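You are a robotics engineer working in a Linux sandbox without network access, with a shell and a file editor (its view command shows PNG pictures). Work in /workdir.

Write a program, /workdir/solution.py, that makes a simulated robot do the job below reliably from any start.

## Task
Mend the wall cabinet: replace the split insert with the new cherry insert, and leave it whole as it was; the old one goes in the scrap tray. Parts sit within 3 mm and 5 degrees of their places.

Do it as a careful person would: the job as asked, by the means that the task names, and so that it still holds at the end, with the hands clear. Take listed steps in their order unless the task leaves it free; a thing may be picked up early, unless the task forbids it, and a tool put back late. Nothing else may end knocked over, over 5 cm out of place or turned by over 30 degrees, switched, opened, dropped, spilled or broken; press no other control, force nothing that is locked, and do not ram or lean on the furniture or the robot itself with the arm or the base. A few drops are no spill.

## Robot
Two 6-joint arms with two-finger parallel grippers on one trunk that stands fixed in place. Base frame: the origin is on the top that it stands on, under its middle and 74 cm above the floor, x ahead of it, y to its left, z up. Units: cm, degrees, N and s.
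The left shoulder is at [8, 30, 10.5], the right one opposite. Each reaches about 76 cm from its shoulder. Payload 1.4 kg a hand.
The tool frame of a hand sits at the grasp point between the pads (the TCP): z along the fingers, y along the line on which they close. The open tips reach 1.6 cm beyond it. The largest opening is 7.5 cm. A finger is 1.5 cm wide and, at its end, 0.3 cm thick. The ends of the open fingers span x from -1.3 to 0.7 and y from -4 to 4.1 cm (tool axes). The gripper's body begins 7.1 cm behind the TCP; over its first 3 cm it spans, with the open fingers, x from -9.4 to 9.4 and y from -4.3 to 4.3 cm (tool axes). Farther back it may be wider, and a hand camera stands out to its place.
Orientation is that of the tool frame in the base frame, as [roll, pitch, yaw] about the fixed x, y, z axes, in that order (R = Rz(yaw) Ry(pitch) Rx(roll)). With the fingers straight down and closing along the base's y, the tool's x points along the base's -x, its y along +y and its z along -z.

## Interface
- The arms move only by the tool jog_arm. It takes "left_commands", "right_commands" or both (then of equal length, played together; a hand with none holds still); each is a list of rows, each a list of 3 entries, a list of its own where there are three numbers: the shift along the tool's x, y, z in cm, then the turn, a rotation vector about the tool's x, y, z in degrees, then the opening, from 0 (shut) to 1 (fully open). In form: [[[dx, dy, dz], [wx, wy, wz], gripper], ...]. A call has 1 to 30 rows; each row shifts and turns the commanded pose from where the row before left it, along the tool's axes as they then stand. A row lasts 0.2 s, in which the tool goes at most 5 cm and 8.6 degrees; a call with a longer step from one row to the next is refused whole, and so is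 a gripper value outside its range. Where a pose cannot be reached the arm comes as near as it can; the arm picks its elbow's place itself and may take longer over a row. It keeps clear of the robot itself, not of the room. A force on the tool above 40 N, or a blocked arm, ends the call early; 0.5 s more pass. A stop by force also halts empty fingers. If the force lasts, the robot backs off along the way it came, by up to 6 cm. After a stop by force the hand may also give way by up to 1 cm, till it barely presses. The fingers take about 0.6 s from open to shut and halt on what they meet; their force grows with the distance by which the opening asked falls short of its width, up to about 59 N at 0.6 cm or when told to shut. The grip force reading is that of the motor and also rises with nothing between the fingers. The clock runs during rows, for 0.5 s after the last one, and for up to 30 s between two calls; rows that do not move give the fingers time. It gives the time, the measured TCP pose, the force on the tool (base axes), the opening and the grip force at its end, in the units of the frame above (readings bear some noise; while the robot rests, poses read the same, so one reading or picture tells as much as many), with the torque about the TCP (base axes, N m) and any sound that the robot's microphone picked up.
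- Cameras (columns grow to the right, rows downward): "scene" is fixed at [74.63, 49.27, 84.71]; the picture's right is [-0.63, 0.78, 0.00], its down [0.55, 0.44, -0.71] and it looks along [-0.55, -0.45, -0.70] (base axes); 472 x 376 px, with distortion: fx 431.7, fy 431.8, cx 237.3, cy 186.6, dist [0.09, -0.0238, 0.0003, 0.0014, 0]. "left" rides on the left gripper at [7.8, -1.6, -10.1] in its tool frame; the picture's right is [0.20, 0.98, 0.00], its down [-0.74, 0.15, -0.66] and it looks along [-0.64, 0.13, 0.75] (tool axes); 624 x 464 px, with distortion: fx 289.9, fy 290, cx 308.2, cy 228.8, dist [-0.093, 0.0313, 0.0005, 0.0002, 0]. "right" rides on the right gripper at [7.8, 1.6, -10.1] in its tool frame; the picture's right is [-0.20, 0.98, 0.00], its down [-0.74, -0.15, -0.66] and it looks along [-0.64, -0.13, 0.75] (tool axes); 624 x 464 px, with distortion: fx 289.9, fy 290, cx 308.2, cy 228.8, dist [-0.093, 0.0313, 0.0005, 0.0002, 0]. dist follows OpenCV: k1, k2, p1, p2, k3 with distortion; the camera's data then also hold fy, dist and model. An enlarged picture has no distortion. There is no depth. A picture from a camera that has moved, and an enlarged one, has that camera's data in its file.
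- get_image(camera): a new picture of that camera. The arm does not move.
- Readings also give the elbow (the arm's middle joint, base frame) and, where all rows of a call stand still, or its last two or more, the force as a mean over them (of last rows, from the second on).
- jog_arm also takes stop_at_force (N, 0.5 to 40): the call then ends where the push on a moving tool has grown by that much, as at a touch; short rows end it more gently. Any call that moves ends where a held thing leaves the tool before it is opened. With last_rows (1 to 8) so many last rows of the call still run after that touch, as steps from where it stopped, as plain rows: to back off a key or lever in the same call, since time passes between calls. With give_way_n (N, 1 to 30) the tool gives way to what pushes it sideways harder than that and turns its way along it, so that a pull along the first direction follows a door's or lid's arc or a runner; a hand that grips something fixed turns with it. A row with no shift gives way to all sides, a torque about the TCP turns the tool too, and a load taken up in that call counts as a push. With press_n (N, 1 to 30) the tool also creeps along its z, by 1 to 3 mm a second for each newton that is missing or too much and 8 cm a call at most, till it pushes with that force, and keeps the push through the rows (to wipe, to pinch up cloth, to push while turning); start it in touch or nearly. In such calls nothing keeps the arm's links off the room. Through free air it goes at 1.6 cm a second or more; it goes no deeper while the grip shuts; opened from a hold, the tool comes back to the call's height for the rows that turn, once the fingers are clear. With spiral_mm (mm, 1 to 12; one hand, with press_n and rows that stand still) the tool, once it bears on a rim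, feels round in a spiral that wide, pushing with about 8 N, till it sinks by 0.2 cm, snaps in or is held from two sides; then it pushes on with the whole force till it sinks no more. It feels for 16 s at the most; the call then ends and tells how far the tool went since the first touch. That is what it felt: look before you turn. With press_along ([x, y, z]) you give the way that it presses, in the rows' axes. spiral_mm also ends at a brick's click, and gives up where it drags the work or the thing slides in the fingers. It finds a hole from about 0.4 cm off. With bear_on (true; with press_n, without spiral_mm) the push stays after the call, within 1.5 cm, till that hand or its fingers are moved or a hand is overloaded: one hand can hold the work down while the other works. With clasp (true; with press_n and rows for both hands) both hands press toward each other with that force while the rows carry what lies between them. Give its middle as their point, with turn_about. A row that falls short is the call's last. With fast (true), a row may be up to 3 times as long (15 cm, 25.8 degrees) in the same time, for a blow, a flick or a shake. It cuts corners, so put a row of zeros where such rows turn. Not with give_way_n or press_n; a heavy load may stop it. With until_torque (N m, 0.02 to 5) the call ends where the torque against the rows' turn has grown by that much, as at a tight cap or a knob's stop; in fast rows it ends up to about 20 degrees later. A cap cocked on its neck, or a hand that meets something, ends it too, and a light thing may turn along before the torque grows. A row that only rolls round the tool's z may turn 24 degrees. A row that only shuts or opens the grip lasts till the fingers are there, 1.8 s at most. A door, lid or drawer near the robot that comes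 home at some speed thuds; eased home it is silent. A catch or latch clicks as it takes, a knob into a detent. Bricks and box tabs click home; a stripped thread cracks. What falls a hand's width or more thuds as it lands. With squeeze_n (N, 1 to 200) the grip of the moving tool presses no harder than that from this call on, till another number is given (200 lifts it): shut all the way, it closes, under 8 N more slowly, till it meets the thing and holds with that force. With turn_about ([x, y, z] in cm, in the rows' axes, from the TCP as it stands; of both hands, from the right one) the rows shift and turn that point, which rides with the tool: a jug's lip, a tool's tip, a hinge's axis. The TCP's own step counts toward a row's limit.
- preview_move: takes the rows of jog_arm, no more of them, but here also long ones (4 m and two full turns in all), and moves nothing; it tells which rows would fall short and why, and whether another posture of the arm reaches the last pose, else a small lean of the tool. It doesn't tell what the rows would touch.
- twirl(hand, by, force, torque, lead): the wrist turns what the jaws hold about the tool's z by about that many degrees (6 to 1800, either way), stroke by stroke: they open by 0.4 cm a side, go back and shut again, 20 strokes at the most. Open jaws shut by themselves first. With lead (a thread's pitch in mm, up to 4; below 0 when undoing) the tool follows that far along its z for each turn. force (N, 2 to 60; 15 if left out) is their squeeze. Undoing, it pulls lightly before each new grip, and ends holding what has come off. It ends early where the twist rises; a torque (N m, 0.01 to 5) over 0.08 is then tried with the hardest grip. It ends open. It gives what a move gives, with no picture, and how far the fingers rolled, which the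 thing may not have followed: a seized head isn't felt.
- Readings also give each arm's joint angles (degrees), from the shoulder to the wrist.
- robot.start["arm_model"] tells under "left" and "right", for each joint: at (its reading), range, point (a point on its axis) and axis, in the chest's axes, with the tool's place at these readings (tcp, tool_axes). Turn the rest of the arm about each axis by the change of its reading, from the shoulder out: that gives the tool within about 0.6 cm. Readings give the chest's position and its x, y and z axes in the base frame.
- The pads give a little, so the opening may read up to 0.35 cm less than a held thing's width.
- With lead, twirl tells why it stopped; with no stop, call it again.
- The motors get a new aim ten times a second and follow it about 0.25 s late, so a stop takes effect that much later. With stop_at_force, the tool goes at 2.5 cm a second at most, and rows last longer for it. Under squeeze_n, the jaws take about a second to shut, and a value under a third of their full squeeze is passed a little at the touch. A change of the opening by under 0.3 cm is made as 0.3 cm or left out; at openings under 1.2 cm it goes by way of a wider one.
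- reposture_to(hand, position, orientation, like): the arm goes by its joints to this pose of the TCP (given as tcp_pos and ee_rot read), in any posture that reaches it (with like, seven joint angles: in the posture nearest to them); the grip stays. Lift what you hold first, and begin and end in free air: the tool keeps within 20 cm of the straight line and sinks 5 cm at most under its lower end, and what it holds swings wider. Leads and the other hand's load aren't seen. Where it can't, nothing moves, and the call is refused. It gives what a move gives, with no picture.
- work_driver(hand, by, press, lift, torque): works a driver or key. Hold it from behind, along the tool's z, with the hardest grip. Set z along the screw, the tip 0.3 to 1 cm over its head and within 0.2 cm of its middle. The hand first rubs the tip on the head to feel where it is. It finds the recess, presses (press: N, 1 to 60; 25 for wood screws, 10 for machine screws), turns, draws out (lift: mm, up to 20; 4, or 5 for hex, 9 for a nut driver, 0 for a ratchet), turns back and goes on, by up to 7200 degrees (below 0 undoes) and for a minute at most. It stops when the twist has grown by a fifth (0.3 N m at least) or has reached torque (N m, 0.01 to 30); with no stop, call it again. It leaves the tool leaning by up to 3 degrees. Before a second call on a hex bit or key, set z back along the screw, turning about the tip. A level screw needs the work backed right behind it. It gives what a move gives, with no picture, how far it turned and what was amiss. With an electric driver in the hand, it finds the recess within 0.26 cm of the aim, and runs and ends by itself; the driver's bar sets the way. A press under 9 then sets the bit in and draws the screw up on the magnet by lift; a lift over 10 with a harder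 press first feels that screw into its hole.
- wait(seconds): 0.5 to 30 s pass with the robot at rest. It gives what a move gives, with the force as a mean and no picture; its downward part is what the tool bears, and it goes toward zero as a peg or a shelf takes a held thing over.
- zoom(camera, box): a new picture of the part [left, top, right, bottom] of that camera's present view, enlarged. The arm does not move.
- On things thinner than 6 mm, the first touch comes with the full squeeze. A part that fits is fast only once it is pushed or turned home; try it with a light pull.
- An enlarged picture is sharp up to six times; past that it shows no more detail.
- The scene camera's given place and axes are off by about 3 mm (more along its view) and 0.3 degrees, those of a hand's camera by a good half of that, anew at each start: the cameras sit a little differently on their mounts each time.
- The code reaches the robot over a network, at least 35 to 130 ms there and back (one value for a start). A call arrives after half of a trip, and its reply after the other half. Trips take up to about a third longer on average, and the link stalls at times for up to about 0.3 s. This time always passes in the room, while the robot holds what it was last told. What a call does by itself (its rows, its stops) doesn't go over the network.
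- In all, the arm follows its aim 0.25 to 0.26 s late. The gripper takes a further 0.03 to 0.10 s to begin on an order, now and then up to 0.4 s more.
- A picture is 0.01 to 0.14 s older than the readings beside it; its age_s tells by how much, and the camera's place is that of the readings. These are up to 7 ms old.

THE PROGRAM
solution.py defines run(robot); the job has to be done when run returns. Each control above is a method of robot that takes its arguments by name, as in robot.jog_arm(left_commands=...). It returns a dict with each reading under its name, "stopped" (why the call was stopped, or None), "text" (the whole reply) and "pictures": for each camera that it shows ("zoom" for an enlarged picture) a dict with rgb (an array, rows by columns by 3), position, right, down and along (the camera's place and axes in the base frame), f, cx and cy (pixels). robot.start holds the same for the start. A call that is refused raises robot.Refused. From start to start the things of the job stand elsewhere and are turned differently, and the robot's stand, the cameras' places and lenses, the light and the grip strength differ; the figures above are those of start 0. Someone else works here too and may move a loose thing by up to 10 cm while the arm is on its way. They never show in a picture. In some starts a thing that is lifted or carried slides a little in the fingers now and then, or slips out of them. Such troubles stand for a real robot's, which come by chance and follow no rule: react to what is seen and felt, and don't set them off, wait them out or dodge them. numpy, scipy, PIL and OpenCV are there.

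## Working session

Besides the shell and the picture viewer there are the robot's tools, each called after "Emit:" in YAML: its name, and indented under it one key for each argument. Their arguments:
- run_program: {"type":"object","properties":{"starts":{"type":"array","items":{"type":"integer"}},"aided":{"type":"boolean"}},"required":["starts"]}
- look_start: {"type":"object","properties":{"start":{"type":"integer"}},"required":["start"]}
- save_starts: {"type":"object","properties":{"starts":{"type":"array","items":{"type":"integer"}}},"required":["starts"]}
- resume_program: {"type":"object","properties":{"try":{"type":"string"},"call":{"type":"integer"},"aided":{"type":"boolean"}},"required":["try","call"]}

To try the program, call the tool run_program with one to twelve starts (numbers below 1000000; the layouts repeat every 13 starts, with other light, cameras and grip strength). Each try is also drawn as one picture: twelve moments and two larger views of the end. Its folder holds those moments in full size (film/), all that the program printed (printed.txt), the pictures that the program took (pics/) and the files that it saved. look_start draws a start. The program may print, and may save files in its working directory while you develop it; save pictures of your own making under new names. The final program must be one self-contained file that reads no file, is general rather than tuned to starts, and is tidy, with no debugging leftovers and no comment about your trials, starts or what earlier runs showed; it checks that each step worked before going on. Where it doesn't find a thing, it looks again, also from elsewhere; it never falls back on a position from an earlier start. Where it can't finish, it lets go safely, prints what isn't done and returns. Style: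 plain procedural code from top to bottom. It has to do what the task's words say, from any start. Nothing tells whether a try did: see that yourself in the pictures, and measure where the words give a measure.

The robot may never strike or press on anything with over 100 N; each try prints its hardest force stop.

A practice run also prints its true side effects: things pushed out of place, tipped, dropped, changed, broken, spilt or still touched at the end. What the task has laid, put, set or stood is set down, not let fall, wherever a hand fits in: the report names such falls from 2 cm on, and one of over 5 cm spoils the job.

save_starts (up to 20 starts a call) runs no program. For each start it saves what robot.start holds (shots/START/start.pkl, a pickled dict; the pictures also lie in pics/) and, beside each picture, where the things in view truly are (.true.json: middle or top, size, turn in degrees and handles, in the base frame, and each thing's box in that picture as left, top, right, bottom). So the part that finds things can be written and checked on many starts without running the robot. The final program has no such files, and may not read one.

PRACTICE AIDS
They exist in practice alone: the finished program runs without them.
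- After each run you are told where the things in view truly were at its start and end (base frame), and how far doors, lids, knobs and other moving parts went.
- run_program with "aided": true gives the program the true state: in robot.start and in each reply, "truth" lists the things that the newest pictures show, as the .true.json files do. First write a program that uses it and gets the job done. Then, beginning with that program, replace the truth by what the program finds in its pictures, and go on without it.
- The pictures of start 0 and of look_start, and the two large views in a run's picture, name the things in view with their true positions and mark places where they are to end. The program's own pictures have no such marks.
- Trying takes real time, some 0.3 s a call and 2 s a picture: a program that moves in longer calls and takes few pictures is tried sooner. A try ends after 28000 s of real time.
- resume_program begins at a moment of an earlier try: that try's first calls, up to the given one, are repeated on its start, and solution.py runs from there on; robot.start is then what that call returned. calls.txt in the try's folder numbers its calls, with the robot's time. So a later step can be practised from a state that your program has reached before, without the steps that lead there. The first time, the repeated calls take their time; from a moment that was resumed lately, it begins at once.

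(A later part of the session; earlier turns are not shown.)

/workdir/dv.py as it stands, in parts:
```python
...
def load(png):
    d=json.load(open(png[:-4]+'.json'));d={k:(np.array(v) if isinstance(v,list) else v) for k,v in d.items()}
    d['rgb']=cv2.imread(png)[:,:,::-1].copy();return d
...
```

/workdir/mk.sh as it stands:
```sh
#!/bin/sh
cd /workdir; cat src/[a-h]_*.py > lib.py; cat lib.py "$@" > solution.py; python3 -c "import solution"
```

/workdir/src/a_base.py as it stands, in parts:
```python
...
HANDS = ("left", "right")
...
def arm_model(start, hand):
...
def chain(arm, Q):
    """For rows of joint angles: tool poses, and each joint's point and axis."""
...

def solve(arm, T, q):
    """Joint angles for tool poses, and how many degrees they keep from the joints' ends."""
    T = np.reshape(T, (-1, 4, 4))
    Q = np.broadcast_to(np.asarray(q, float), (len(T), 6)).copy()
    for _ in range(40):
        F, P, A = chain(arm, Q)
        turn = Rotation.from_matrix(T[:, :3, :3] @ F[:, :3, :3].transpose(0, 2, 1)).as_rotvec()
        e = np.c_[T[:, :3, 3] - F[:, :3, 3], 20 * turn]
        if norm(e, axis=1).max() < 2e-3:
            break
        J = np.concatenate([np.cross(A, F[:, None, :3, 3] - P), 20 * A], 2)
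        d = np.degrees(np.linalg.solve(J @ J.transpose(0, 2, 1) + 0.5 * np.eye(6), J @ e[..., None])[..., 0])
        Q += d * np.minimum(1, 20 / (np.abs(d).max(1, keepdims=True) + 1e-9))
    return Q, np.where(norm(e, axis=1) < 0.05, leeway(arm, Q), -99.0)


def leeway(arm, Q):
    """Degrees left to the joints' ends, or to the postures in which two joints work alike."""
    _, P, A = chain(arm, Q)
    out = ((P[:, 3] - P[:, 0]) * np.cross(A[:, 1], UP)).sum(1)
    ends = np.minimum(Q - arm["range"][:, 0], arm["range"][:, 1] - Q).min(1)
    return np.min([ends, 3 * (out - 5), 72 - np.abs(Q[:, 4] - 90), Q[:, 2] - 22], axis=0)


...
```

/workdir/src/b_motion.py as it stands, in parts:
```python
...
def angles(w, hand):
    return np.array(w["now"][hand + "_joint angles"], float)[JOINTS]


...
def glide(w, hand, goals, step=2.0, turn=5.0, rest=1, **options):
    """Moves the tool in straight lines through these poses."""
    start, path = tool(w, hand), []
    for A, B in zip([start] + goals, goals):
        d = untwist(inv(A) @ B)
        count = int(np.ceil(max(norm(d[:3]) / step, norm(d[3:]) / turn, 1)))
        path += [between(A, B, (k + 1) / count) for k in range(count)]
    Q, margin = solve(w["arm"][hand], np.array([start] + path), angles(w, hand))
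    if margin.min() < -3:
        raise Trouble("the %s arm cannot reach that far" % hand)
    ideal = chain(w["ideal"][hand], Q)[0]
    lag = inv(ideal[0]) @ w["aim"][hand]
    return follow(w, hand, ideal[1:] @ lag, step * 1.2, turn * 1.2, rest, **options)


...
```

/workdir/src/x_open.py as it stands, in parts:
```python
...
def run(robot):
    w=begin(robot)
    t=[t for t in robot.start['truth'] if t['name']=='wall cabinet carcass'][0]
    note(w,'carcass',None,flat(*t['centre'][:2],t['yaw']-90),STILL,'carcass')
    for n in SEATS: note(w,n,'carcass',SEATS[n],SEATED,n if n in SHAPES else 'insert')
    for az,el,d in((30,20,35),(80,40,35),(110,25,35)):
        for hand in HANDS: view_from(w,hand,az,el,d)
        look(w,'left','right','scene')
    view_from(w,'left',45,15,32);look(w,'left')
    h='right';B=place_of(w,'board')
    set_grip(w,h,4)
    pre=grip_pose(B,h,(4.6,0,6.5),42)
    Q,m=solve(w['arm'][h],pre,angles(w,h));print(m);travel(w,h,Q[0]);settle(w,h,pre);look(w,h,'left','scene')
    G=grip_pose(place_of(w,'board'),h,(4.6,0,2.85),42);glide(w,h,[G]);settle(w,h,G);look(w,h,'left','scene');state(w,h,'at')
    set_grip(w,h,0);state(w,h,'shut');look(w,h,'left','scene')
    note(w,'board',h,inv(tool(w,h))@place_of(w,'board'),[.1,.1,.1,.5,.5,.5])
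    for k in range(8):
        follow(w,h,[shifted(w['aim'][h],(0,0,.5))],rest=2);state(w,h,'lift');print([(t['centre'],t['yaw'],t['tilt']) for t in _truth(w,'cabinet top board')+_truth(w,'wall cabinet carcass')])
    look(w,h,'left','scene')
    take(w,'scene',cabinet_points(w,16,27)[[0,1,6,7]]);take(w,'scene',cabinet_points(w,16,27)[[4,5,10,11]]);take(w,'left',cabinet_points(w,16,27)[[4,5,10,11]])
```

Emit:
run_program:
  starts: [0]
  aided: true

```text
start 0: the program crashed; ended at 67 s after 30 calls; force stops 0; side effects: none; picture: runs/006_start0/film.png
truly, at the start (base frame, cm): wall cabinet carcass middle [18.6, -2.9, 10.7], turned 97.0 degrees; long rail middle [23.2, -2.4, 2.2], turned 97.0 degrees; long rail middle [23.2, -2.4, 19.6], turned 97.0 degrees; tenoned rail middle [23.2, -2.4, 10.9], turned 97.0 degrees; long stile middle [24.8, -15.5, 10.9], turned -83.0 degrees; short muntin middle [23.2, -2.4, 6.6], turned 97.0 degrees; long stile middle [21.6, 10.7, 10.9], turned 97.0 degrees; short muntin middle [23.2, -2.4, 15.2], turned 97.0 degrees; cherry insert middle [24.0, -8.9, 6.5], turned 97.0 degrees; cherry insert middle [22.4, 4.1, 6.5], turned 97.0 degrees; cherry insert middle [24.0, -8.9, 15.1], turned 97.0 degrees; cherry insert middle [29.0, 22.2, 3.7], turned 90.0 degrees; cabinet top board middle [18.6, -2.9, 22.4], turned 97.0 degrees; split insert middle [22.4, 4.1, 15.1], turned 97.0 degrees; scrap tray top [21.7, 36.5, 0.4], turned 90.0 degrees; scrap tray middle [21.7, 36.5, 1.1], turned 90.0 degrees
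truly, at the end (base frame, cm): wall cabinet carcass middle [18.6, -2.9, 10.7], turned 97.0 degrees; long rail middle [23.2, -2.4, 2.2], turned 97.0 degrees; long rail middle [23.2, -2.4, 19.6], turned 97.0 degrees; tenoned rail middle [23.2, -2.4, 10.9], turned 97.0 degrees; long stile middle [24.8, -15.5, 10.9], turned -83.0 degrees; short muntin middle [23.2, -2.4, 6.6], turned 97.0 degrees; long stile middle [21.6, 10.7, 10.9], turned 97.0 degrees; short muntin middle [23.2, -2.4, 15.2], turned 97.0 degrees; cherry insert middle [24.0, -8.9, 6.5], turned 97.0 degrees; cherry insert middle [22.4, 4.1, 6.5], turned 97.0 degrees; cherry insert middle [24.0, -8.9, 15.1], turned 97.0 degrees; cherry insert middle [29.0, 22.2, 3.7], turned 90.0 degrees; cabinet top board middle [18.6, -2.9, 22.4], turned 97.0 degrees; split insert middle [22.4, 4.1, 15.1], turned 97.0 degrees; scrap tray top [21.7, 36.5, 0.4], turned 90.0 degrees; scrap tray middle [21.7, 36.5, 1.1], turned 90.0 degrees
look001 t=19 c7 3.4s | l car:442/0.79 boa:373/0.75 rai:46/0.99 d[-0.2 -0.3  0.2 -0.3 -0.1 -0.9] | r car:559/0.73 boa:353/0.68 rai:48/0.99 d[-0.2 -0.1  0.1 -0.  -0.4  1.1] | s car:610/0.63 boa:477/0.59 rai:53/0.99
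look002 t=32 c12 1.8s | l car:135/0.74 boa:360/0.85 d[-0.1  0.2  0.1 -0.2  0.1 -0.2] | r car:441/0.77 boa:386/0.71 rai:33/0.97 d[-0.  -0.  -0.1  0.2  0.1  0. ] | s car:604/0.65 boa:439/0.60 rai:53/0.99
look003 t=42 c17 2.0s | l car:382/0.77 boa:323/0.59 d[ 0.3 -0.   0.2 -1.3 -0.3  0.2] | r car:507/0.77 boa:280/0.70 d[-0.  0.  0. -0.  0. -0.] | s car:619/0.64 boa:480/0.55 rai:53/0.99
look004 t=52 c19 0.7s | l car:517/0.76 boa:336/0.81 rai:37/0.98 d[ 0.  -0.1 -0.   0.1 -0.   0.3]
[-199.48]
look005 t=67 c30 1.6s | r boa:30/0.85 d[-0.2 -0.3 -0.   0.2 -0.3  0.1] | l car:516/0.75 boa:336/0.81 rai:37/0.98 d[ 0.  -0.  -0.   0.  -0.   0.1] | s car:586/0.64 boa:480/0.57 rai:53/0.99
Traceback (most recent call last):
  File "solution.py", line 839, in run
    G=grip_pose(place_of(w,'board'),h,(4.6,0,2.85),42);glide(w,h,[G]);settle(w,h,G);look(w,h,'left','scene');state(w,h,'at')
                                                       ~~~~~^^^^^^^^^
  File "solution.py", line 241, in glide
    raise Trouble("the %s arm cannot reach that far" % hand)
<run_path>.Trouble: the right arm cannot reach that far
```

```bash
cd /workdir && python3 - <<'E'
s=open('src/a_base.py').read()
s=s.replace('''def solve(arm, T, q):''','''def solve(arm, T):''')
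s=s.replace('''    Q = np.broadcast_to(np.asarray(q, float), (len(T), 6)).copy()
''','''    wrist = T[:, :3, 3] - 20 * T[:, :3, 2] - arm["point"][0]
    Q = np.tile([0.0, 10, 90, 70, 90, 0], (len(T), 1))
    Q[:, 0] = -arm["side"] * np.degrees(np.arctan2(wrist[:, 1], wrist[:, 0]))
''')
s=s.replace('''        Q += d * np.minimum(1, 20 / (np.abs(d).max(1, keepdims=True) + 1e-9))
''','''        Q += d * np.minimum(1, 20 / (np.abs(d).max(1, keepdims=True) + 1e-9))
        Q = np.clip(Q, arm["range"][:, 0] - [0, 0, 0, 30, 0, 30], arm["range"][:, 1] + [0, 0, 0, 30, 0, 30])
''')
open('src/a_base.py','w').write(s)
s=open('src/b_motion.py').read()
s=s.replace('np.array([start] + path), angles(w, hand))','np.array([start] + path))')
open('src/b_motion.py','w').write(s)
s=open('src/x_open.py').read()
s=s.replace(",pre,angles(w,h));print(m);",",pre);print(m);assert m[0]>0;")
open('src/x_open.py','w').write(s)
E
./mk.sh src/z_dev.py src/x_open.py; cat > /tmp/a.py <<'E'
import sys;sys.path.insert(0,'/workdir')
import dv,pickle
from lib import *
st=pickle.load(open('shots/0/start.pkl','rb'))
for h in HANDS:
    arm=arm_model(st,h);rng=np.random.default_rng(0)
    Q=rng.uniform([-90,-50,22,-30,20,-115],[110,80,170,88,160,115],(3000,6));Q=Q[leeway(arm,Q)>0]
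    Q2,m=solve(arm,chain(arm,Q)[0]);bad=np.abs(Q-Q2).max(1)>1;print(len(Q),bad.sum());print(Q[bad][:5].round(),Q2[bad][:5].round())
E
python3 /tmp/a.py
```

```text
2589 42
[[  14.    5.   28.   -7.  152.  -78.]
 [  97.    0.   46.   73.  145. -104.]
 [ -74.   -0.   46.   15.   22.   75.]
 [  40.  -24.   77.  -29.  148.   78.]
 [   4.  -25.   87.  -28.  121.  112.]] [[  24.  118.    2.  118.  178.  148.]
 [  98.  118.    2.  118.  146.  -91.]
 [ -77.  118.    2.  118.   14.   42.]
 [  71.   27.   22.  113.  160.  -39.]
 [  32.  -10.   91.  -80.  174. -148.]]
2589 43
[[  14.    5.   28.   -7.  152.  -78.]
 [  97.    0.   46.   73.  145. -104.]
 [ -74.   -0.   46.   15.   22.   75.]
 [  40.  -24.   77.  -29.  148.   78.]
 [   4.  -25.   87.  -28.  121.  112.]] [[  24.  118.    2.  118.  178.  148.]
 [  98.  118.    2.  118.  146.  -91.]
 [ -77.  118.    2.  118.   14.   42.]
 [  71.   27.   22.  113.  160.  -39.]
 [  32.  -11.   91.  -79.  174. -148.]]
```

Emit:
run_program:
  starts: [0]
  aided: true

```text
start 0: the program ran to its end; ended at 104 s after 52 calls; force stops 0; side effects: wc top is still touched; picture: runs/007_start0/film.png
truly, at the start (base frame, cm): wall cabinet carcass middle [18.6, -2.9, 10.7], turned 97.0 degrees; long rail middle [23.2, -2.4, 2.2], turned 97.0 degrees; long rail middle [23.2, -2.4, 19.6], turned 97.0 degrees; tenoned rail middle [23.2, -2.4, 10.9], turned 97.0 degrees; long stile middle [24.8, -15.5, 10.9], turned -83.0 degrees; short muntin middle [23.2, -2.4, 6.6], turned 97.0 degrees; long stile middle [21.6, 10.7, 10.9], turned 97.0 degrees; short muntin middle [23.2, -2.4, 15.2], turned 97.0 degrees; cherry insert middle [24.0, -8.9, 6.5], turned 97.0 degrees; cherry insert middle [22.4, 4.1, 6.5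], turned 97.0 degrees; cherry insert middle [24.0, -8.9, 15.1], turned 97.0 degrees; cherry insert middle [29.0, 22.2, 3.7], turned 90.0 degrees; cabinet top board middle [18.6, -2.9, 22.4], turned 97.0 degrees; split insert middle [22.4, 4.1, 15.1], turned 97.0 degrees; scrap tray top [21.7, 36.5, 0.4], turned 90.0 degrees; scrap tray middle [21.7, 36.5, 1.1], turned 90.0 degrees
truly, at the end (base frame, cm): wall cabinet carcass middle [18.6, -3.0, 10.7], turned 97.0 degrees; long rail middle [23.2, -2.4, 2.2], turned 97.0 degrees; long rail middle [23.2, -2.4, 19.6], turned 97.0 degrees; tenoned rail middle [23.2, -2.4, 10.9], turned 97.0 degrees; long stile middle [24.8, -15.5, 10.9], turned -83.0 degrees; short muntin middle [23.2, -2.4, 6.6], turned 97.0 degrees; long stile middle [21.6, 10.7, 10.9], turned 97.0 degrees; short muntin middle [23.2, -2.4, 15.2], turned 97.0 degrees; cherry insert middle [24.0, -8.9, 6.5], turned 97.0 degrees; cherry insert middle [22.4, 4.1, 6.5], turned 97.0 degrees; cherry insert middle [24.0, -8.9, 15.1], turned 97.0 degrees; cherry insert middle [29.0, 22.2, 3.7], turned 90.0 degrees; cabinet top board middle [18.3, -3.5, 25.4], turned 97.0 degrees; split insert middle [22.4, 4.1, 15.1], turned 97.0 degrees; scrap tray middle [21.7, 36.5, 1.1], turned 90.0 degrees
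oa:146/0.78 d[ 0.   0.1  0.  -0.2 -0.1  0.1] | l car:534/0.73 boa:312/0.78 rai:36/0.98 d[ 0.  -0.   0.  -0.   0.   0.1] | s car:592/0.65 boa:391/0.57 rai:53/0.99
   at c34 right tcp [ 4.57  0.03 23.43] lag [ 0.06 -0.06  0.08] [0.06 0.16 0.23] F [0.8, 1.3, 1.1] gap 4.0 q [ 47.  -6.  90.  66.  58. -43.]
   shut c35 right tcp [ 4.82  0.08 23.47] lag [0.3  0.02 0.13] [0.66 0.15 0.01] F [1.7, 0.7, 2.3] gap 1.18 q [ 47.  -6.  90.  65.  58. -43.]
look007 t=90 c38 1.6s | r boa:113/0.87 d[ 0.  -0.   0.  -0.  -0.   0.1] | l car:536/0.74 boa:313/0.79 rai:36/0.98 d[ 0. -0.  0. -0.  0.  0.] | s car:597/0.65 boa:390/0.59 rai:53/0.99
   lift c39 right tcp [ 4.84  0.08 23.51] lag [ 0.3   0.02 -0.33] [0.46 0.35 0.01] F [-1.3, 0.0, -4.6] gap 1.18 q [ 47.  -5.  90.  66.  58. -43.]
[([18.6, -3.0, 22.5], 97.0, 0), ([18.6, -2.9, 10.7], 97.0, 0)]
   lift c40 right tcp [ 4.84  0.08 23.69] lag [ 0.29  0.02 -0.65] [0.16 0.86 0.23] F [-0.9, 0.3, -4.6] gap 1.18 q [ 47.  -5.  88.  67.  59. -43.]
[([18.6, -3.0, 22.6], 97.0, 1), ([18.6, -2.9, 10.7], 97.0, 0)]
   lift c41 right tcp [ 4.87  0.05 23.98] lag [ 0.32 -0.01 -0.87] [0.06 1.36 0.45] F [-0.4, 1.6, -5.4] gap 1.18 q [ 47.  -4.  87.  68.  59. -43.]
[([18.6, -3.0, 22.9], 97.0, 1), ([18.6, -3.0, 10.7], 97.0, 0)]
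   lift c42 right tcp [ 4.85  0.04 24.4 ] lag [ 0.31 -0.03 -0.95] [0.06 1.46 0.45] F [0.0, 1.1, -5.0] gap 1.18 q [ 47.  -4.  85.  69.  59. -43.]
[([18.5, -3.0, 23.3], 97.0, 1), ([18.6, -3.0, 10.7], 97.0, 0)]
   lift c43 right tcp [ 4.6  -0.26 24.88] lag [ 0.1  -0.36 -0.98] [-0.28  2.05  0.76] F [-0.2, -0.2, -4.1] gap 1.18 q [ 47.  -3.  84.  72.  59. -43.]
[([18.3, -3.3, 23.9], 97.0, 2), ([18.6, -3.0, 10.7], 97.0, 0)]
   lift c44 right tcp [ 4.58 -0.35 25.47] lag [ 0.09 -0.46 -0.89] [-0.34  2.15  0.69] F [-1.6, -0.2, -5.4] gap 1.18 q [ 47.  -3.  82.  73.  59. -43.]
[([18.3, -3.4, 24.4], 97.0, 2), ([18.6, -3.0, 10.7], 97.0, 0)]
   lift c45 right tcp [ 4.6  -0.33 25.9 ] lag [ 0.1  -0.44 -0.96] [-0.11  2.15  0.61] F [-1.6, -1.1, -5.5] gap 1.18 q [ 47.  -2.  80.  74.  59. -43.]
[([18.3, -3.4, 24.9], 97.0, 2), ([18.6, -3.0, 10.7], 97.0, 0)]
   lift c46 right tcp [ 4.61 -0.37 26.45] lag [ 0.12 -0.48 -0.91] [-0.11  2.15  0.61] F [-1.5, -0.4, -4.6] gap 1.18 q [ 47.  -2.  78.  76.  59. -43.]
[([18.3, -3.5, 25.4], 97.0, 2), ([18.6, -3.0, 10.7], 97.0, 0)]
look008 t=102 c49 1.5s | r boa:114/0.84 d[ 0.   0.   0.  -0.1  0.1 -0. ] | l car:616/0.72 boa:330/0.79 rai:149/0.83 d[ 0. -0. -0.  0. -0.  0.] | s car:643/0.61 boa:397/0.74 rai:204/0.91
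```

```bash
cd /workdir; ls; ls runs/007_start0 runs/007_start0/pics | head -80; wc -l src/*
```

```text
dbg.py
dv.py
kin.py
lib.py
mk.sh
model0.py
mont.py
pics
runs
shots
solution.py
src
start0
v
runs/007_start0:
calls.txt
film
film.png
look001.pkl
look002.pkl
look003.pkl
look004.pkl
look005.pkl
look006.pkl
look007.pkl
look008.pkl
pics
printed.txt
solution.py

runs/007_start0/pics:
000_left.json
000_left.png
000_right.json
000_right.png
000_scene.json
000_scene.png
007_left.json
007_left.png
008_right.json
008_right.png
009_zoom.json
009_zoom.png
016_left.json
016_left.png
017_right.json
017_right.png
019_zoom.json
019_zoom.png
025_left.json
025_left.png
026_right.json
026_right.png
027_zoom.json
027_zoom.png
031_left.json
031_left.png
038_right.json
038_right.png
039_left.json
039_left.png
040_zoom.json
040_zoom.png
042_right.json
042_right.png
043_left.json
043_left.png
044_zoom.json
044_zoom.png
047_right.json
047_right.png
048_left.json
048_left.png
049_zoom.json
049_zoom.png
060_right.json
060_right.png
061_left.json
061_left.png
062_zoom.json
062_zoom.png
063_zoom.json
063_zoom.png
064_zoom.json
064_zoom.png
065_zoom.json
065_zoom.png
  180 src/a_base.py
  167 src/b_motion.py
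  254 src/c_vision.py
  181 src/d_world.py
   29 src/x_collect.py
   25 src/x_open.py
   41 src/z_dev.py
  877 total
```

```bash
cd /workdir; cat src/a_base.py src/b_motion.py
```

```text
import cv2
import numpy as np
from scipy.spatial.transform import Rotation

HANDS = ("left", "right")
JOINTS = [0, 1, 3, 4, 5, 6]
UP = np.array([0.0, 0.0, 1.0])
inv = np.linalg.inv
norm = np.linalg.norm


class Trouble(Exception):
    """The job cannot go on."""


# ---------------------------------------------------------------- poses

def pose(p=(0, 0, 0), R=np.eye(3)):
    T = np.eye(4)
    T[:3, :3], T[:3, 3] = R, p
    return T


def rot(degrees):
    return Rotation.from_rotvec(degrees, degrees=True).as_matrix()


def flat(x, y, yaw, z=0.0):
    return pose((x, y, z), rot((0, 0, yaw)))


def twist(v):
    """Pose from a shift (cm) and a rotation vector (degrees)."""
    return pose(v[:3], rot(v[3:]))


def untwist(T):
    return np.r_[T[:3, 3], Rotation.from_matrix(T[:3, :3]).as_rotvec(degrees=True)]


def twists(V):
    T = np.tile(np.eye(4), (len(V), 1, 1))
    T[:, :3, :3], T[:, :3, 3] = rot(V[:, 3:]), V[:, :3]
    return T


def apply(T, P):
    return np.asarray(P, float) @ T[:3, :3].T + T[:3, 3]


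def shifted(T, d):
    return pose(d) @ T


def unit(v):
    return np.asarray(v, float) / norm(v)


def heading(T):
    return np.degrees(np.arctan2(T[1, 0], T[0, 0]))


def between(A, B, t):
    d = untwist(inv(A) @ B)
    return A @ twist(d * t)


# ---------------------------------------------------------------- arm model

def arm_model(start, hand):
    m = start["arm_model"][hand]
    chest = pose(start["chest position"], np.array(start["chest axes"]).T)
    axes = np.array(m["axis"])[JOINTS] @ chest[:3, :3].T
    tool = pose(m["tcp"], Rotation.from_matrix(np.array(m["tool_axes"]).T).as_matrix())
    return {"at": np.array(m["at"])[JOINTS], "range": np.array(m["range"])[JOINTS],
            "point": apply(chest, np.array(m["point"])[JOINTS]),
            "axis": axes / norm(axes, axis=1)[:, None], "tool": chest @ tool,
            "side": 1 if hand == "left" else -1}


def chain(arm, Q):
    """For rows of joint angles: tool poses, and each joint's point and axis."""
    Q = np.atleast_2d(Q)
    T = np.tile(np.eye(4), (len(Q), 1, 1))
    points, axes = [], []
    for i in range(6):
        p, a = arm["point"][i], arm["axis"][i]
        points.append(T[:, :3, :3] @ p + T[:, :3, 3])
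        axes.append(T[:, :3, :3] @ a)
        step = twists(np.c_[np.zeros((len(Q), 3)), np.outer(Q[:, i] - arm["at"][i], a)])
        step[:, :3, 3] = p - step[:, :3, :3] @ p
        T = T @ step
    return T @ arm["tool"], np.stack(points, 1), np.stack(axes, 1)


def solve(arm, T):
    """Joint angles for tool poses, and how many degrees they keep from the joints' ends."""
    T = np.reshape(T, (-1, 4, 4))
    wrist = T[:, :3, 3] - 20 * T[:, :3, 2] - arm["point"][0]
    Q = np.tile([0.0, 10, 90, 70, 90, 0], (len(T), 1))
    Q[:, 0] = -arm["side"] * np.degrees(np.arctan2(wrist[:, 1], wrist[:, 0]))
    for _ in range(40):
        F, P, A = chain(arm, Q)
        turn = Rotation.from_matrix(T[:, :3, :3] @ F[:, :3, :3].transpose(0, 2, 1)).as_rotvec()
        e = np.c_[T[:, :3, 3] - F[:, :3, 3], 20 * turn]
        if norm(e, axis=1).max() < 2e-3:
            break
        J = np.concatenate([np.cross(A, F[:, None, :3, 3] - P), 20 * A], 2)
        d = np.degrees(np.linalg.solve(J @ J.transpose(0, 2, 1) + 0.5 * np.eye(6), J @ e[..., None])[..., 0])
        Q += d * np.minimum(1, 20 / (np.abs(d).max(1, keepdims=True) + 1e-9))
        Q = np.clip(Q, arm["range"][:, 0] - [0, 0, 0, 30, 0, 30], arm["range"][:, 1] + [0, 0, 0, 30, 0, 30])
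    return Q, np.where(norm(e, axis=1) < 0.05, leeway(arm, Q), -99.0)


def leeway(arm, Q):
    """Degrees left to the joints' ends, or to the postures in which two joints work alike."""
    _, P, A = chain(arm, Q)
    out = ((P[:, 3] - P[:, 0]) * np.cross(A[:, 1], UP)).sum(1)
    ends = np.minimum(Q - arm["range"][:, 0], arm["range"][:, 1] - Q).min(1)
    return np.min([ends, 3 * (out - 5), 72 - np.abs(Q[:, 4] - 90), Q[:, 2] - 22], axis=0)


ARM_SPREAD = np.array([1.5, 1.5, 2, 3, 3, 3.5] + [0.5, 0.4, 0.6, 0.5, 1.0, 0.3] + [0.15] * 3 + [0.25] * 3 + [0.2] * 6)


def bent(arm, x):
    """The arm with errors in its joints' zeros, its foot, its hand and its links."""
    point, tool = arm["point"].copy(), arm["tool"] @ twist(x[12:18])
    for joint, d in ((2, x[18:21]), (3, x[21:24])):
        point[joint:] += d
        tool[:3, 3] += d
    foot = pose(arm["point"][0] * (1, 1, 0))
    B = foot @ twist(x[6:12]) @ inv(foot)
    return dict(arm, at=arm["at"] - x[:6], point=apply(B, point), axis=arm["axis"] @ B[:3, :3].T, tool=B @ tool)


def untwists(T):
    return np.c_[T[:, :3, 3], Rotation.from_matrix(T[:, :3, :3]).as_rotvec(degrees=True)]


def sensitivity(arm, x, Q, M):
    """Poses of frames that ride at M on the hand, and how they twist with each of the arm's errors."""
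    T = chain(bent(arm, x), Q)[0] @ M
    J = [untwists(inv(T) @ chain(bent(arm, x + 0.01 * e), Q)[0] @ M) / 0.01 for e in np.eye(len(x))]
    return T, np.stack(J, 2)


def calibrate(arm, x, sightings):
    """The arm's errors, and their covariance, from sightings (joint angles, mount, camera pose, covariance)."""
    Q, M, seen, C = (np.array(column) for column in zip(*sightings))
    age = np.arange(len(Q))[::-1, None, None]
    root = inv(np.linalg.cholesky(C + np.diag([0.03] * 3 + [0.08] * 3) ** 2 * (1 + 2 * np.minimum(age, 12))))
    for step in range(4):
        T, J = sensitivity(arm, x, Q, M)
        r, J = (root @ untwists(inv(T) @ seen)[..., None])[..., 0], root @ J
        trust = 1 / np.sqrt(1 + (r ** 2).sum(1) / 25) if step else np.ones(len(Q))
        H = np.einsum("n,nki,nkj->ij", trust, J, J) + np.diag(ARM_SPREAD ** -2.0)
        x = x + np.linalg.solve(H, np.einsum("n,nki,nk->i", trust, J, r) - x / ARM_SPREAD ** 2)
    return x, inv(H)


def arm_balls(arm, Q, gap=7.5):
    """Balls that cover the arm: middles for each row of joint angles, and radii."""
    T, P, A = chain(arm, Q)
    g, s = gap / 2, arm["side"]
    hand = [(-4.4, 0, -10, 3.3), (-4.4, 0, -13.5, 3.3), (-4.4, 0, -17, 3.5),
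            (8.4, -1.7 * s, -10.8, 1.6), (5.5, -1.3 * s, -11.1, 1.2), (2, -0.8 * s, -11.5, 1.4)]
    for y in (-1, 1):
        hand += [(-0.3, y * (g + 0.2), 0.7, 1.0), (-0.8, y * (g + 0.5), -1.6, 1.5), (-1.4, y * (g + 0.9), -4.4, 2.1),
                 (-4.8, y * (g + 0.9), -5.2, 2.0), (-8.2, y * (g + 0.9), -5.8, 1.6),
                 (-1.5, y * 2.8, -7.6, 2.3), (-7.2, y * 2.8, -7.8, 2.5)]
    hand = np.array(hand)
    middles = [np.einsum("nij,kj->nki", T[:, :3, :3], hand[:, :3]) + T[:, None, :3, 3]]
    outward = s * A[:, 4]
    middles.append(np.stack([P[:, 4] + 2.5 * outward, P[:, 3]], 1))
    fore = P[:, 3] - P[:, 2]
    over = np.cross(fore, A[:, 2]) / 25
    middles.append(np.stack([P[:, 2] + t * fore + 5.5 * (1 - t) * over for t in (0.15, 0.35, 0.55, 0.75)], 1))
    middles.append(np.stack([P[:, 1] + t * (P[:, 2] - P[:, 1]) for t in (0.4, 0.6, 0.8, 1.0)], 1))
    return np.concatenate(middles, 1), np.r_[hand[:, 3], 4.2, 4.5, [4.2] * 4, 4, 4, 4, 5]


# ---------------------------------------------------------------- moving

def other(hand):
    return "right" if hand == "left" else "left"


def call(w, name, **args):
    reply = getattr(w["robot"], name)(**args)
    if "left_tcp_pos" in reply:
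        w["now"] = reply
    return reply


def reading(w, hand):
    """The tool's pose as the motors read it."""
    R = Rotation.from_euler("xyz", w["now"][hand + "_ee_rot"], degrees=True).as_matrix()
    return pose(w["now"][hand + "_tcp_pos"], R)


def angles(w, hand):
    return np.array(w["now"][hand + "_joint angles"], float)[JOINTS]


def tool(w, hand):
    """The tool's pose with the arm's known errors allowed for."""
    q = angles(w, hand)
    return chain(w["arm"][hand], q)[0][0] @ inv(chain(w["ideal"][hand], q)[0][0]) @ reading(w, hand)


def gap(w, hand):
    return w["now"][hand + "_finger_gap"]


def follow(w, hand, path, step=3.0, turn=6.0, rest=0, **options):
    """Leads the commanded pose along the path; tells why it was stopped, if it was."""
    rows, aim = [], w["aim"][hand]
    for T in path:
        d = untwist(inv(aim) @ T)
        count = max(1, int(np.ceil(max(norm(d[:3]) / step, norm(d[3:]) / turn))))
        stations = [between(aim, T, k / count) for k in range(count + 1)]
        rows += [untwist(inv(A) @ B) for A, B in zip(stations, stations[1:])]
        aim = T
    rows = [[v[:3].tolist(), v[3:].tolist(), w["grip"][hand]] for v in rows + [np.zeros(6)] * rest]
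    for k in range(0, len(rows), 30):
        reply = call(w, "jog_arm", **{hand + "_commands": rows[k:k + 30]}, **options)
        if reply["stopped"]:
            w["aim"][hand] = reading(w, hand)
            return reply["stopped"]
    w["aim"][hand] = aim
    return None


def glide(w, hand, goals, step=2.0, turn=5.0, rest=1, **options):
    """Moves the tool in straight lines through these poses."""
    start, path = tool(w, hand), []
    for A, B in zip([start] + goals, goals):
        d = untwist(inv(A) @ B)
        count = int(np.ceil(max(norm(d[:3]) / step, norm(d[3:]) / turn, 1)))
        path += [between(A, B, (k + 1) / count) for k in range(count)]
    Q, margin = solve(w["arm"][hand], np.array([start] + path))
    if margin.min() < -3:
        raise Trouble("the %s arm cannot reach that far" % hand)
    ideal = chain(w["ideal"][hand], Q)[0]
    lag = inv(ideal[0]) @ w["aim"][hand]
    return follow(w, hand, ideal[1:] @ lag, step * 1.2, turn * 1.2, rest, **options)


def settle(w, hand, goal, near=0.1, tries=3):
    """Corrects the command until the tool, which sags and sticks, has come to this pose."""
    for _ in range(tries):
        d = untwist(inv(tool(w, hand)) @ goal)
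        if norm(d[:3]) < near and norm(d[3:]) < 4 * near:
            break
        follow(w, hand, [w["aim"][hand] @ twist(0.8 * d)], rest=1)


def set_grip(w, hand, opening, **options):
    w["grip"][hand] = float(np.clip(opening / 7.5, 0, 1))
    return follow(w, hand, [], rest=2, **options)


def box_distance(P, T, box):
    d = np.abs(apply(inv(T), P) - (box[0] + box[1]) / 2) - (box[1] - box[0]) / 2
    return norm(np.maximum(d, 0), axis=-1) + np.minimum(d.max(-1), 0)


def clearance(w, hand, Q, avoid=None):
    """Least distance of the arm from the table, the things and the other arm, for rows of joint angles."""
    M, r = arm_balls(w["arm"][hand], Q, gap(w, hand))
    d = M[..., 2].copy()
    for T, box in obstacles(w):
        d = np.minimum(d, box_distance(M, T, box))
    N, s = arm_balls(w["arm"][other(hand)], angles(w, other(hand)) if avoid is None else avoid, gap(w, other(hand)))
    for n, radius in zip(N.reshape(-1, 3), np.tile(s, len(N))):
        d = np.minimum(d, norm(M - n, axis=-1) - radius - 1.0)
    return (d - r).min(1)


def travel(w, hand, goal, keep=3.0):
    """Takes the empty hand to these joint angles, round whatever is in the way."""
    arm, start = w["arm"][hand], angles(w, hand)
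    ends = clearance(w, hand, np.array([start, goal]))
    rng = np.random.default_rng(0)

    def line(*stations):
        legs = [np.linspace(a, b, int(np.abs(b - a).max() / 3) + 2)[:-1] for a, b in zip(stations, stations[1:])]
        return np.vstack(legs + [stations[-1]])

    def free(Q):
        near = [ends[k] - 0.3 + 0.08 * np.abs(Q - q).max(1) for k, q in enumerate((start, goal))]
        return leeway(arm, Q).min() > min(2, leeway(arm, Q[[0, -1]]).min() - 1) and (
            clearance(w, hand, Q) >= np.minimum(keep, np.minimum(*near))).all()

    vias = (start + goal) / 2 + rng.normal(size=(600, 6)) * rng.uniform(5, 50, (600, 1))
    vias = np.clip(vias, arm["range"][:, 0] + 8, arm["range"][:, 1] - 8)
    vias = vias[clearance(w, hand, vias) > keep]
    vias = vias[np.argsort(norm(vias - start, axis=1) + norm(vias - goal, axis=1))]
    for via in [(start + goal) / 2, *vias]:
        Q = line(start, via, goal)
        if free(Q):
            return follow(w, hand, chain(w["ideal"][hand], Q[1:])[0], step=4.0, turn=8.0, rest=1)
    raise Trouble("no free way for the %s arm" % hand)


def view_posture(w, hand, points, toward, distance, avoid=None):
    """A free posture in which the hand's camera shows the points, as nearly as it can from the wanted side."""
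    arm, rng = w["arm"][hand], np.random.default_rng(1)
    lens = prepare(w["robot"].start["pictures"][hand], w["mount"][hand], 7.5 * w["grip"][hand])
    room = cv2.distanceTransform(lens["free"].astype(np.uint8), cv2.DIST_L2, 3)
    low, high = arm["range"][:, 0] + 6, arm["range"][:, 1] - 6
    low[[0, 4]], high[[0, 4]] = (-90, 15), (110, 165)
    Q = rng.uniform(low, high, (30000, 6))
    for spread in (12, 8, 5, 3, 0):
        T = chain(arm, Q)[0] @ w["mount"][hand]
        uv = project(lens, (points - T[:, None, :3, 3]) @ T[:, :3, :3])
        edge = room[uv[..., 1].clip(0, room.shape[0] - 1).astype(int), uv[..., 0].clip(0, room.shape[1] - 1).astype(int)]
        ahead = ((points - T[:, None, :3, 3]) * T[:, None, :3, 2]).sum(2) > 3
        sight = T[:, :3, 3] - points.mean(0)
        far = norm(sight, axis=1)
        cost = 8 * (1 - ahead * np.minimum(edge / 25, 1)).mean(1) + 2 * np.abs(np.log(far / distance))
        cost += np.degrees(np.arccos((sight @ unit(toward) / far).clip(-1, 1))) / 25
        cost += norm(Q - angles(w, hand), axis=1) / 500 + np.maximum(0, 5 - leeway(arm, Q))
        Q, cost = Q[np.argsort(cost)[:1200]], np.sort(cost)[:1200]
        cost += 2 * np.maximum(0, 4.0 - clearance(w, hand, Q, avoid))
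        best = Q[np.argsort(cost)[:60]]
        Q = np.r_[best, np.clip(np.repeat(best, 100, 0) + spread * rng.normal(size=(6000, 6)), low, high)]
    return best[0]


def camera_pose(picture):
    R = np.c_[picture["right"], picture["down"], picture["along"]]
    return pose(picture["position"], Rotation.from_matrix(R).as_matrix())


def begin(robot):
    w = {"robot": robot, "now": robot.start, "grip": {hand: 1.0 for hand in HANDS}}
    w["ideal"] = {hand: arm_model(robot.start, hand) for hand in HANDS}
    w["arm"] = dict(w["ideal"])
    w["errors"] = {hand: (0 * ARM_SPREAD, np.diag(ARM_SPREAD ** 2)) for hand in HANDS}
    w["sightings"] = {hand: [] for hand in HANDS}
    w["scene"] = (camera_pose(robot.start["pictures"]["scene"]), np.diag([0.3, 0.3, 0.5, 0.3, 0.3, 0.3]) ** 2)
    w["things"] = {}
    w["aim"] = {hand: reading(w, hand) for hand in HANDS}
    w["mount"] = {hand: inv(reading(w, hand)) @ camera_pose(robot.start["pictures"][hand]) for hand in HANDS}
    return w
```

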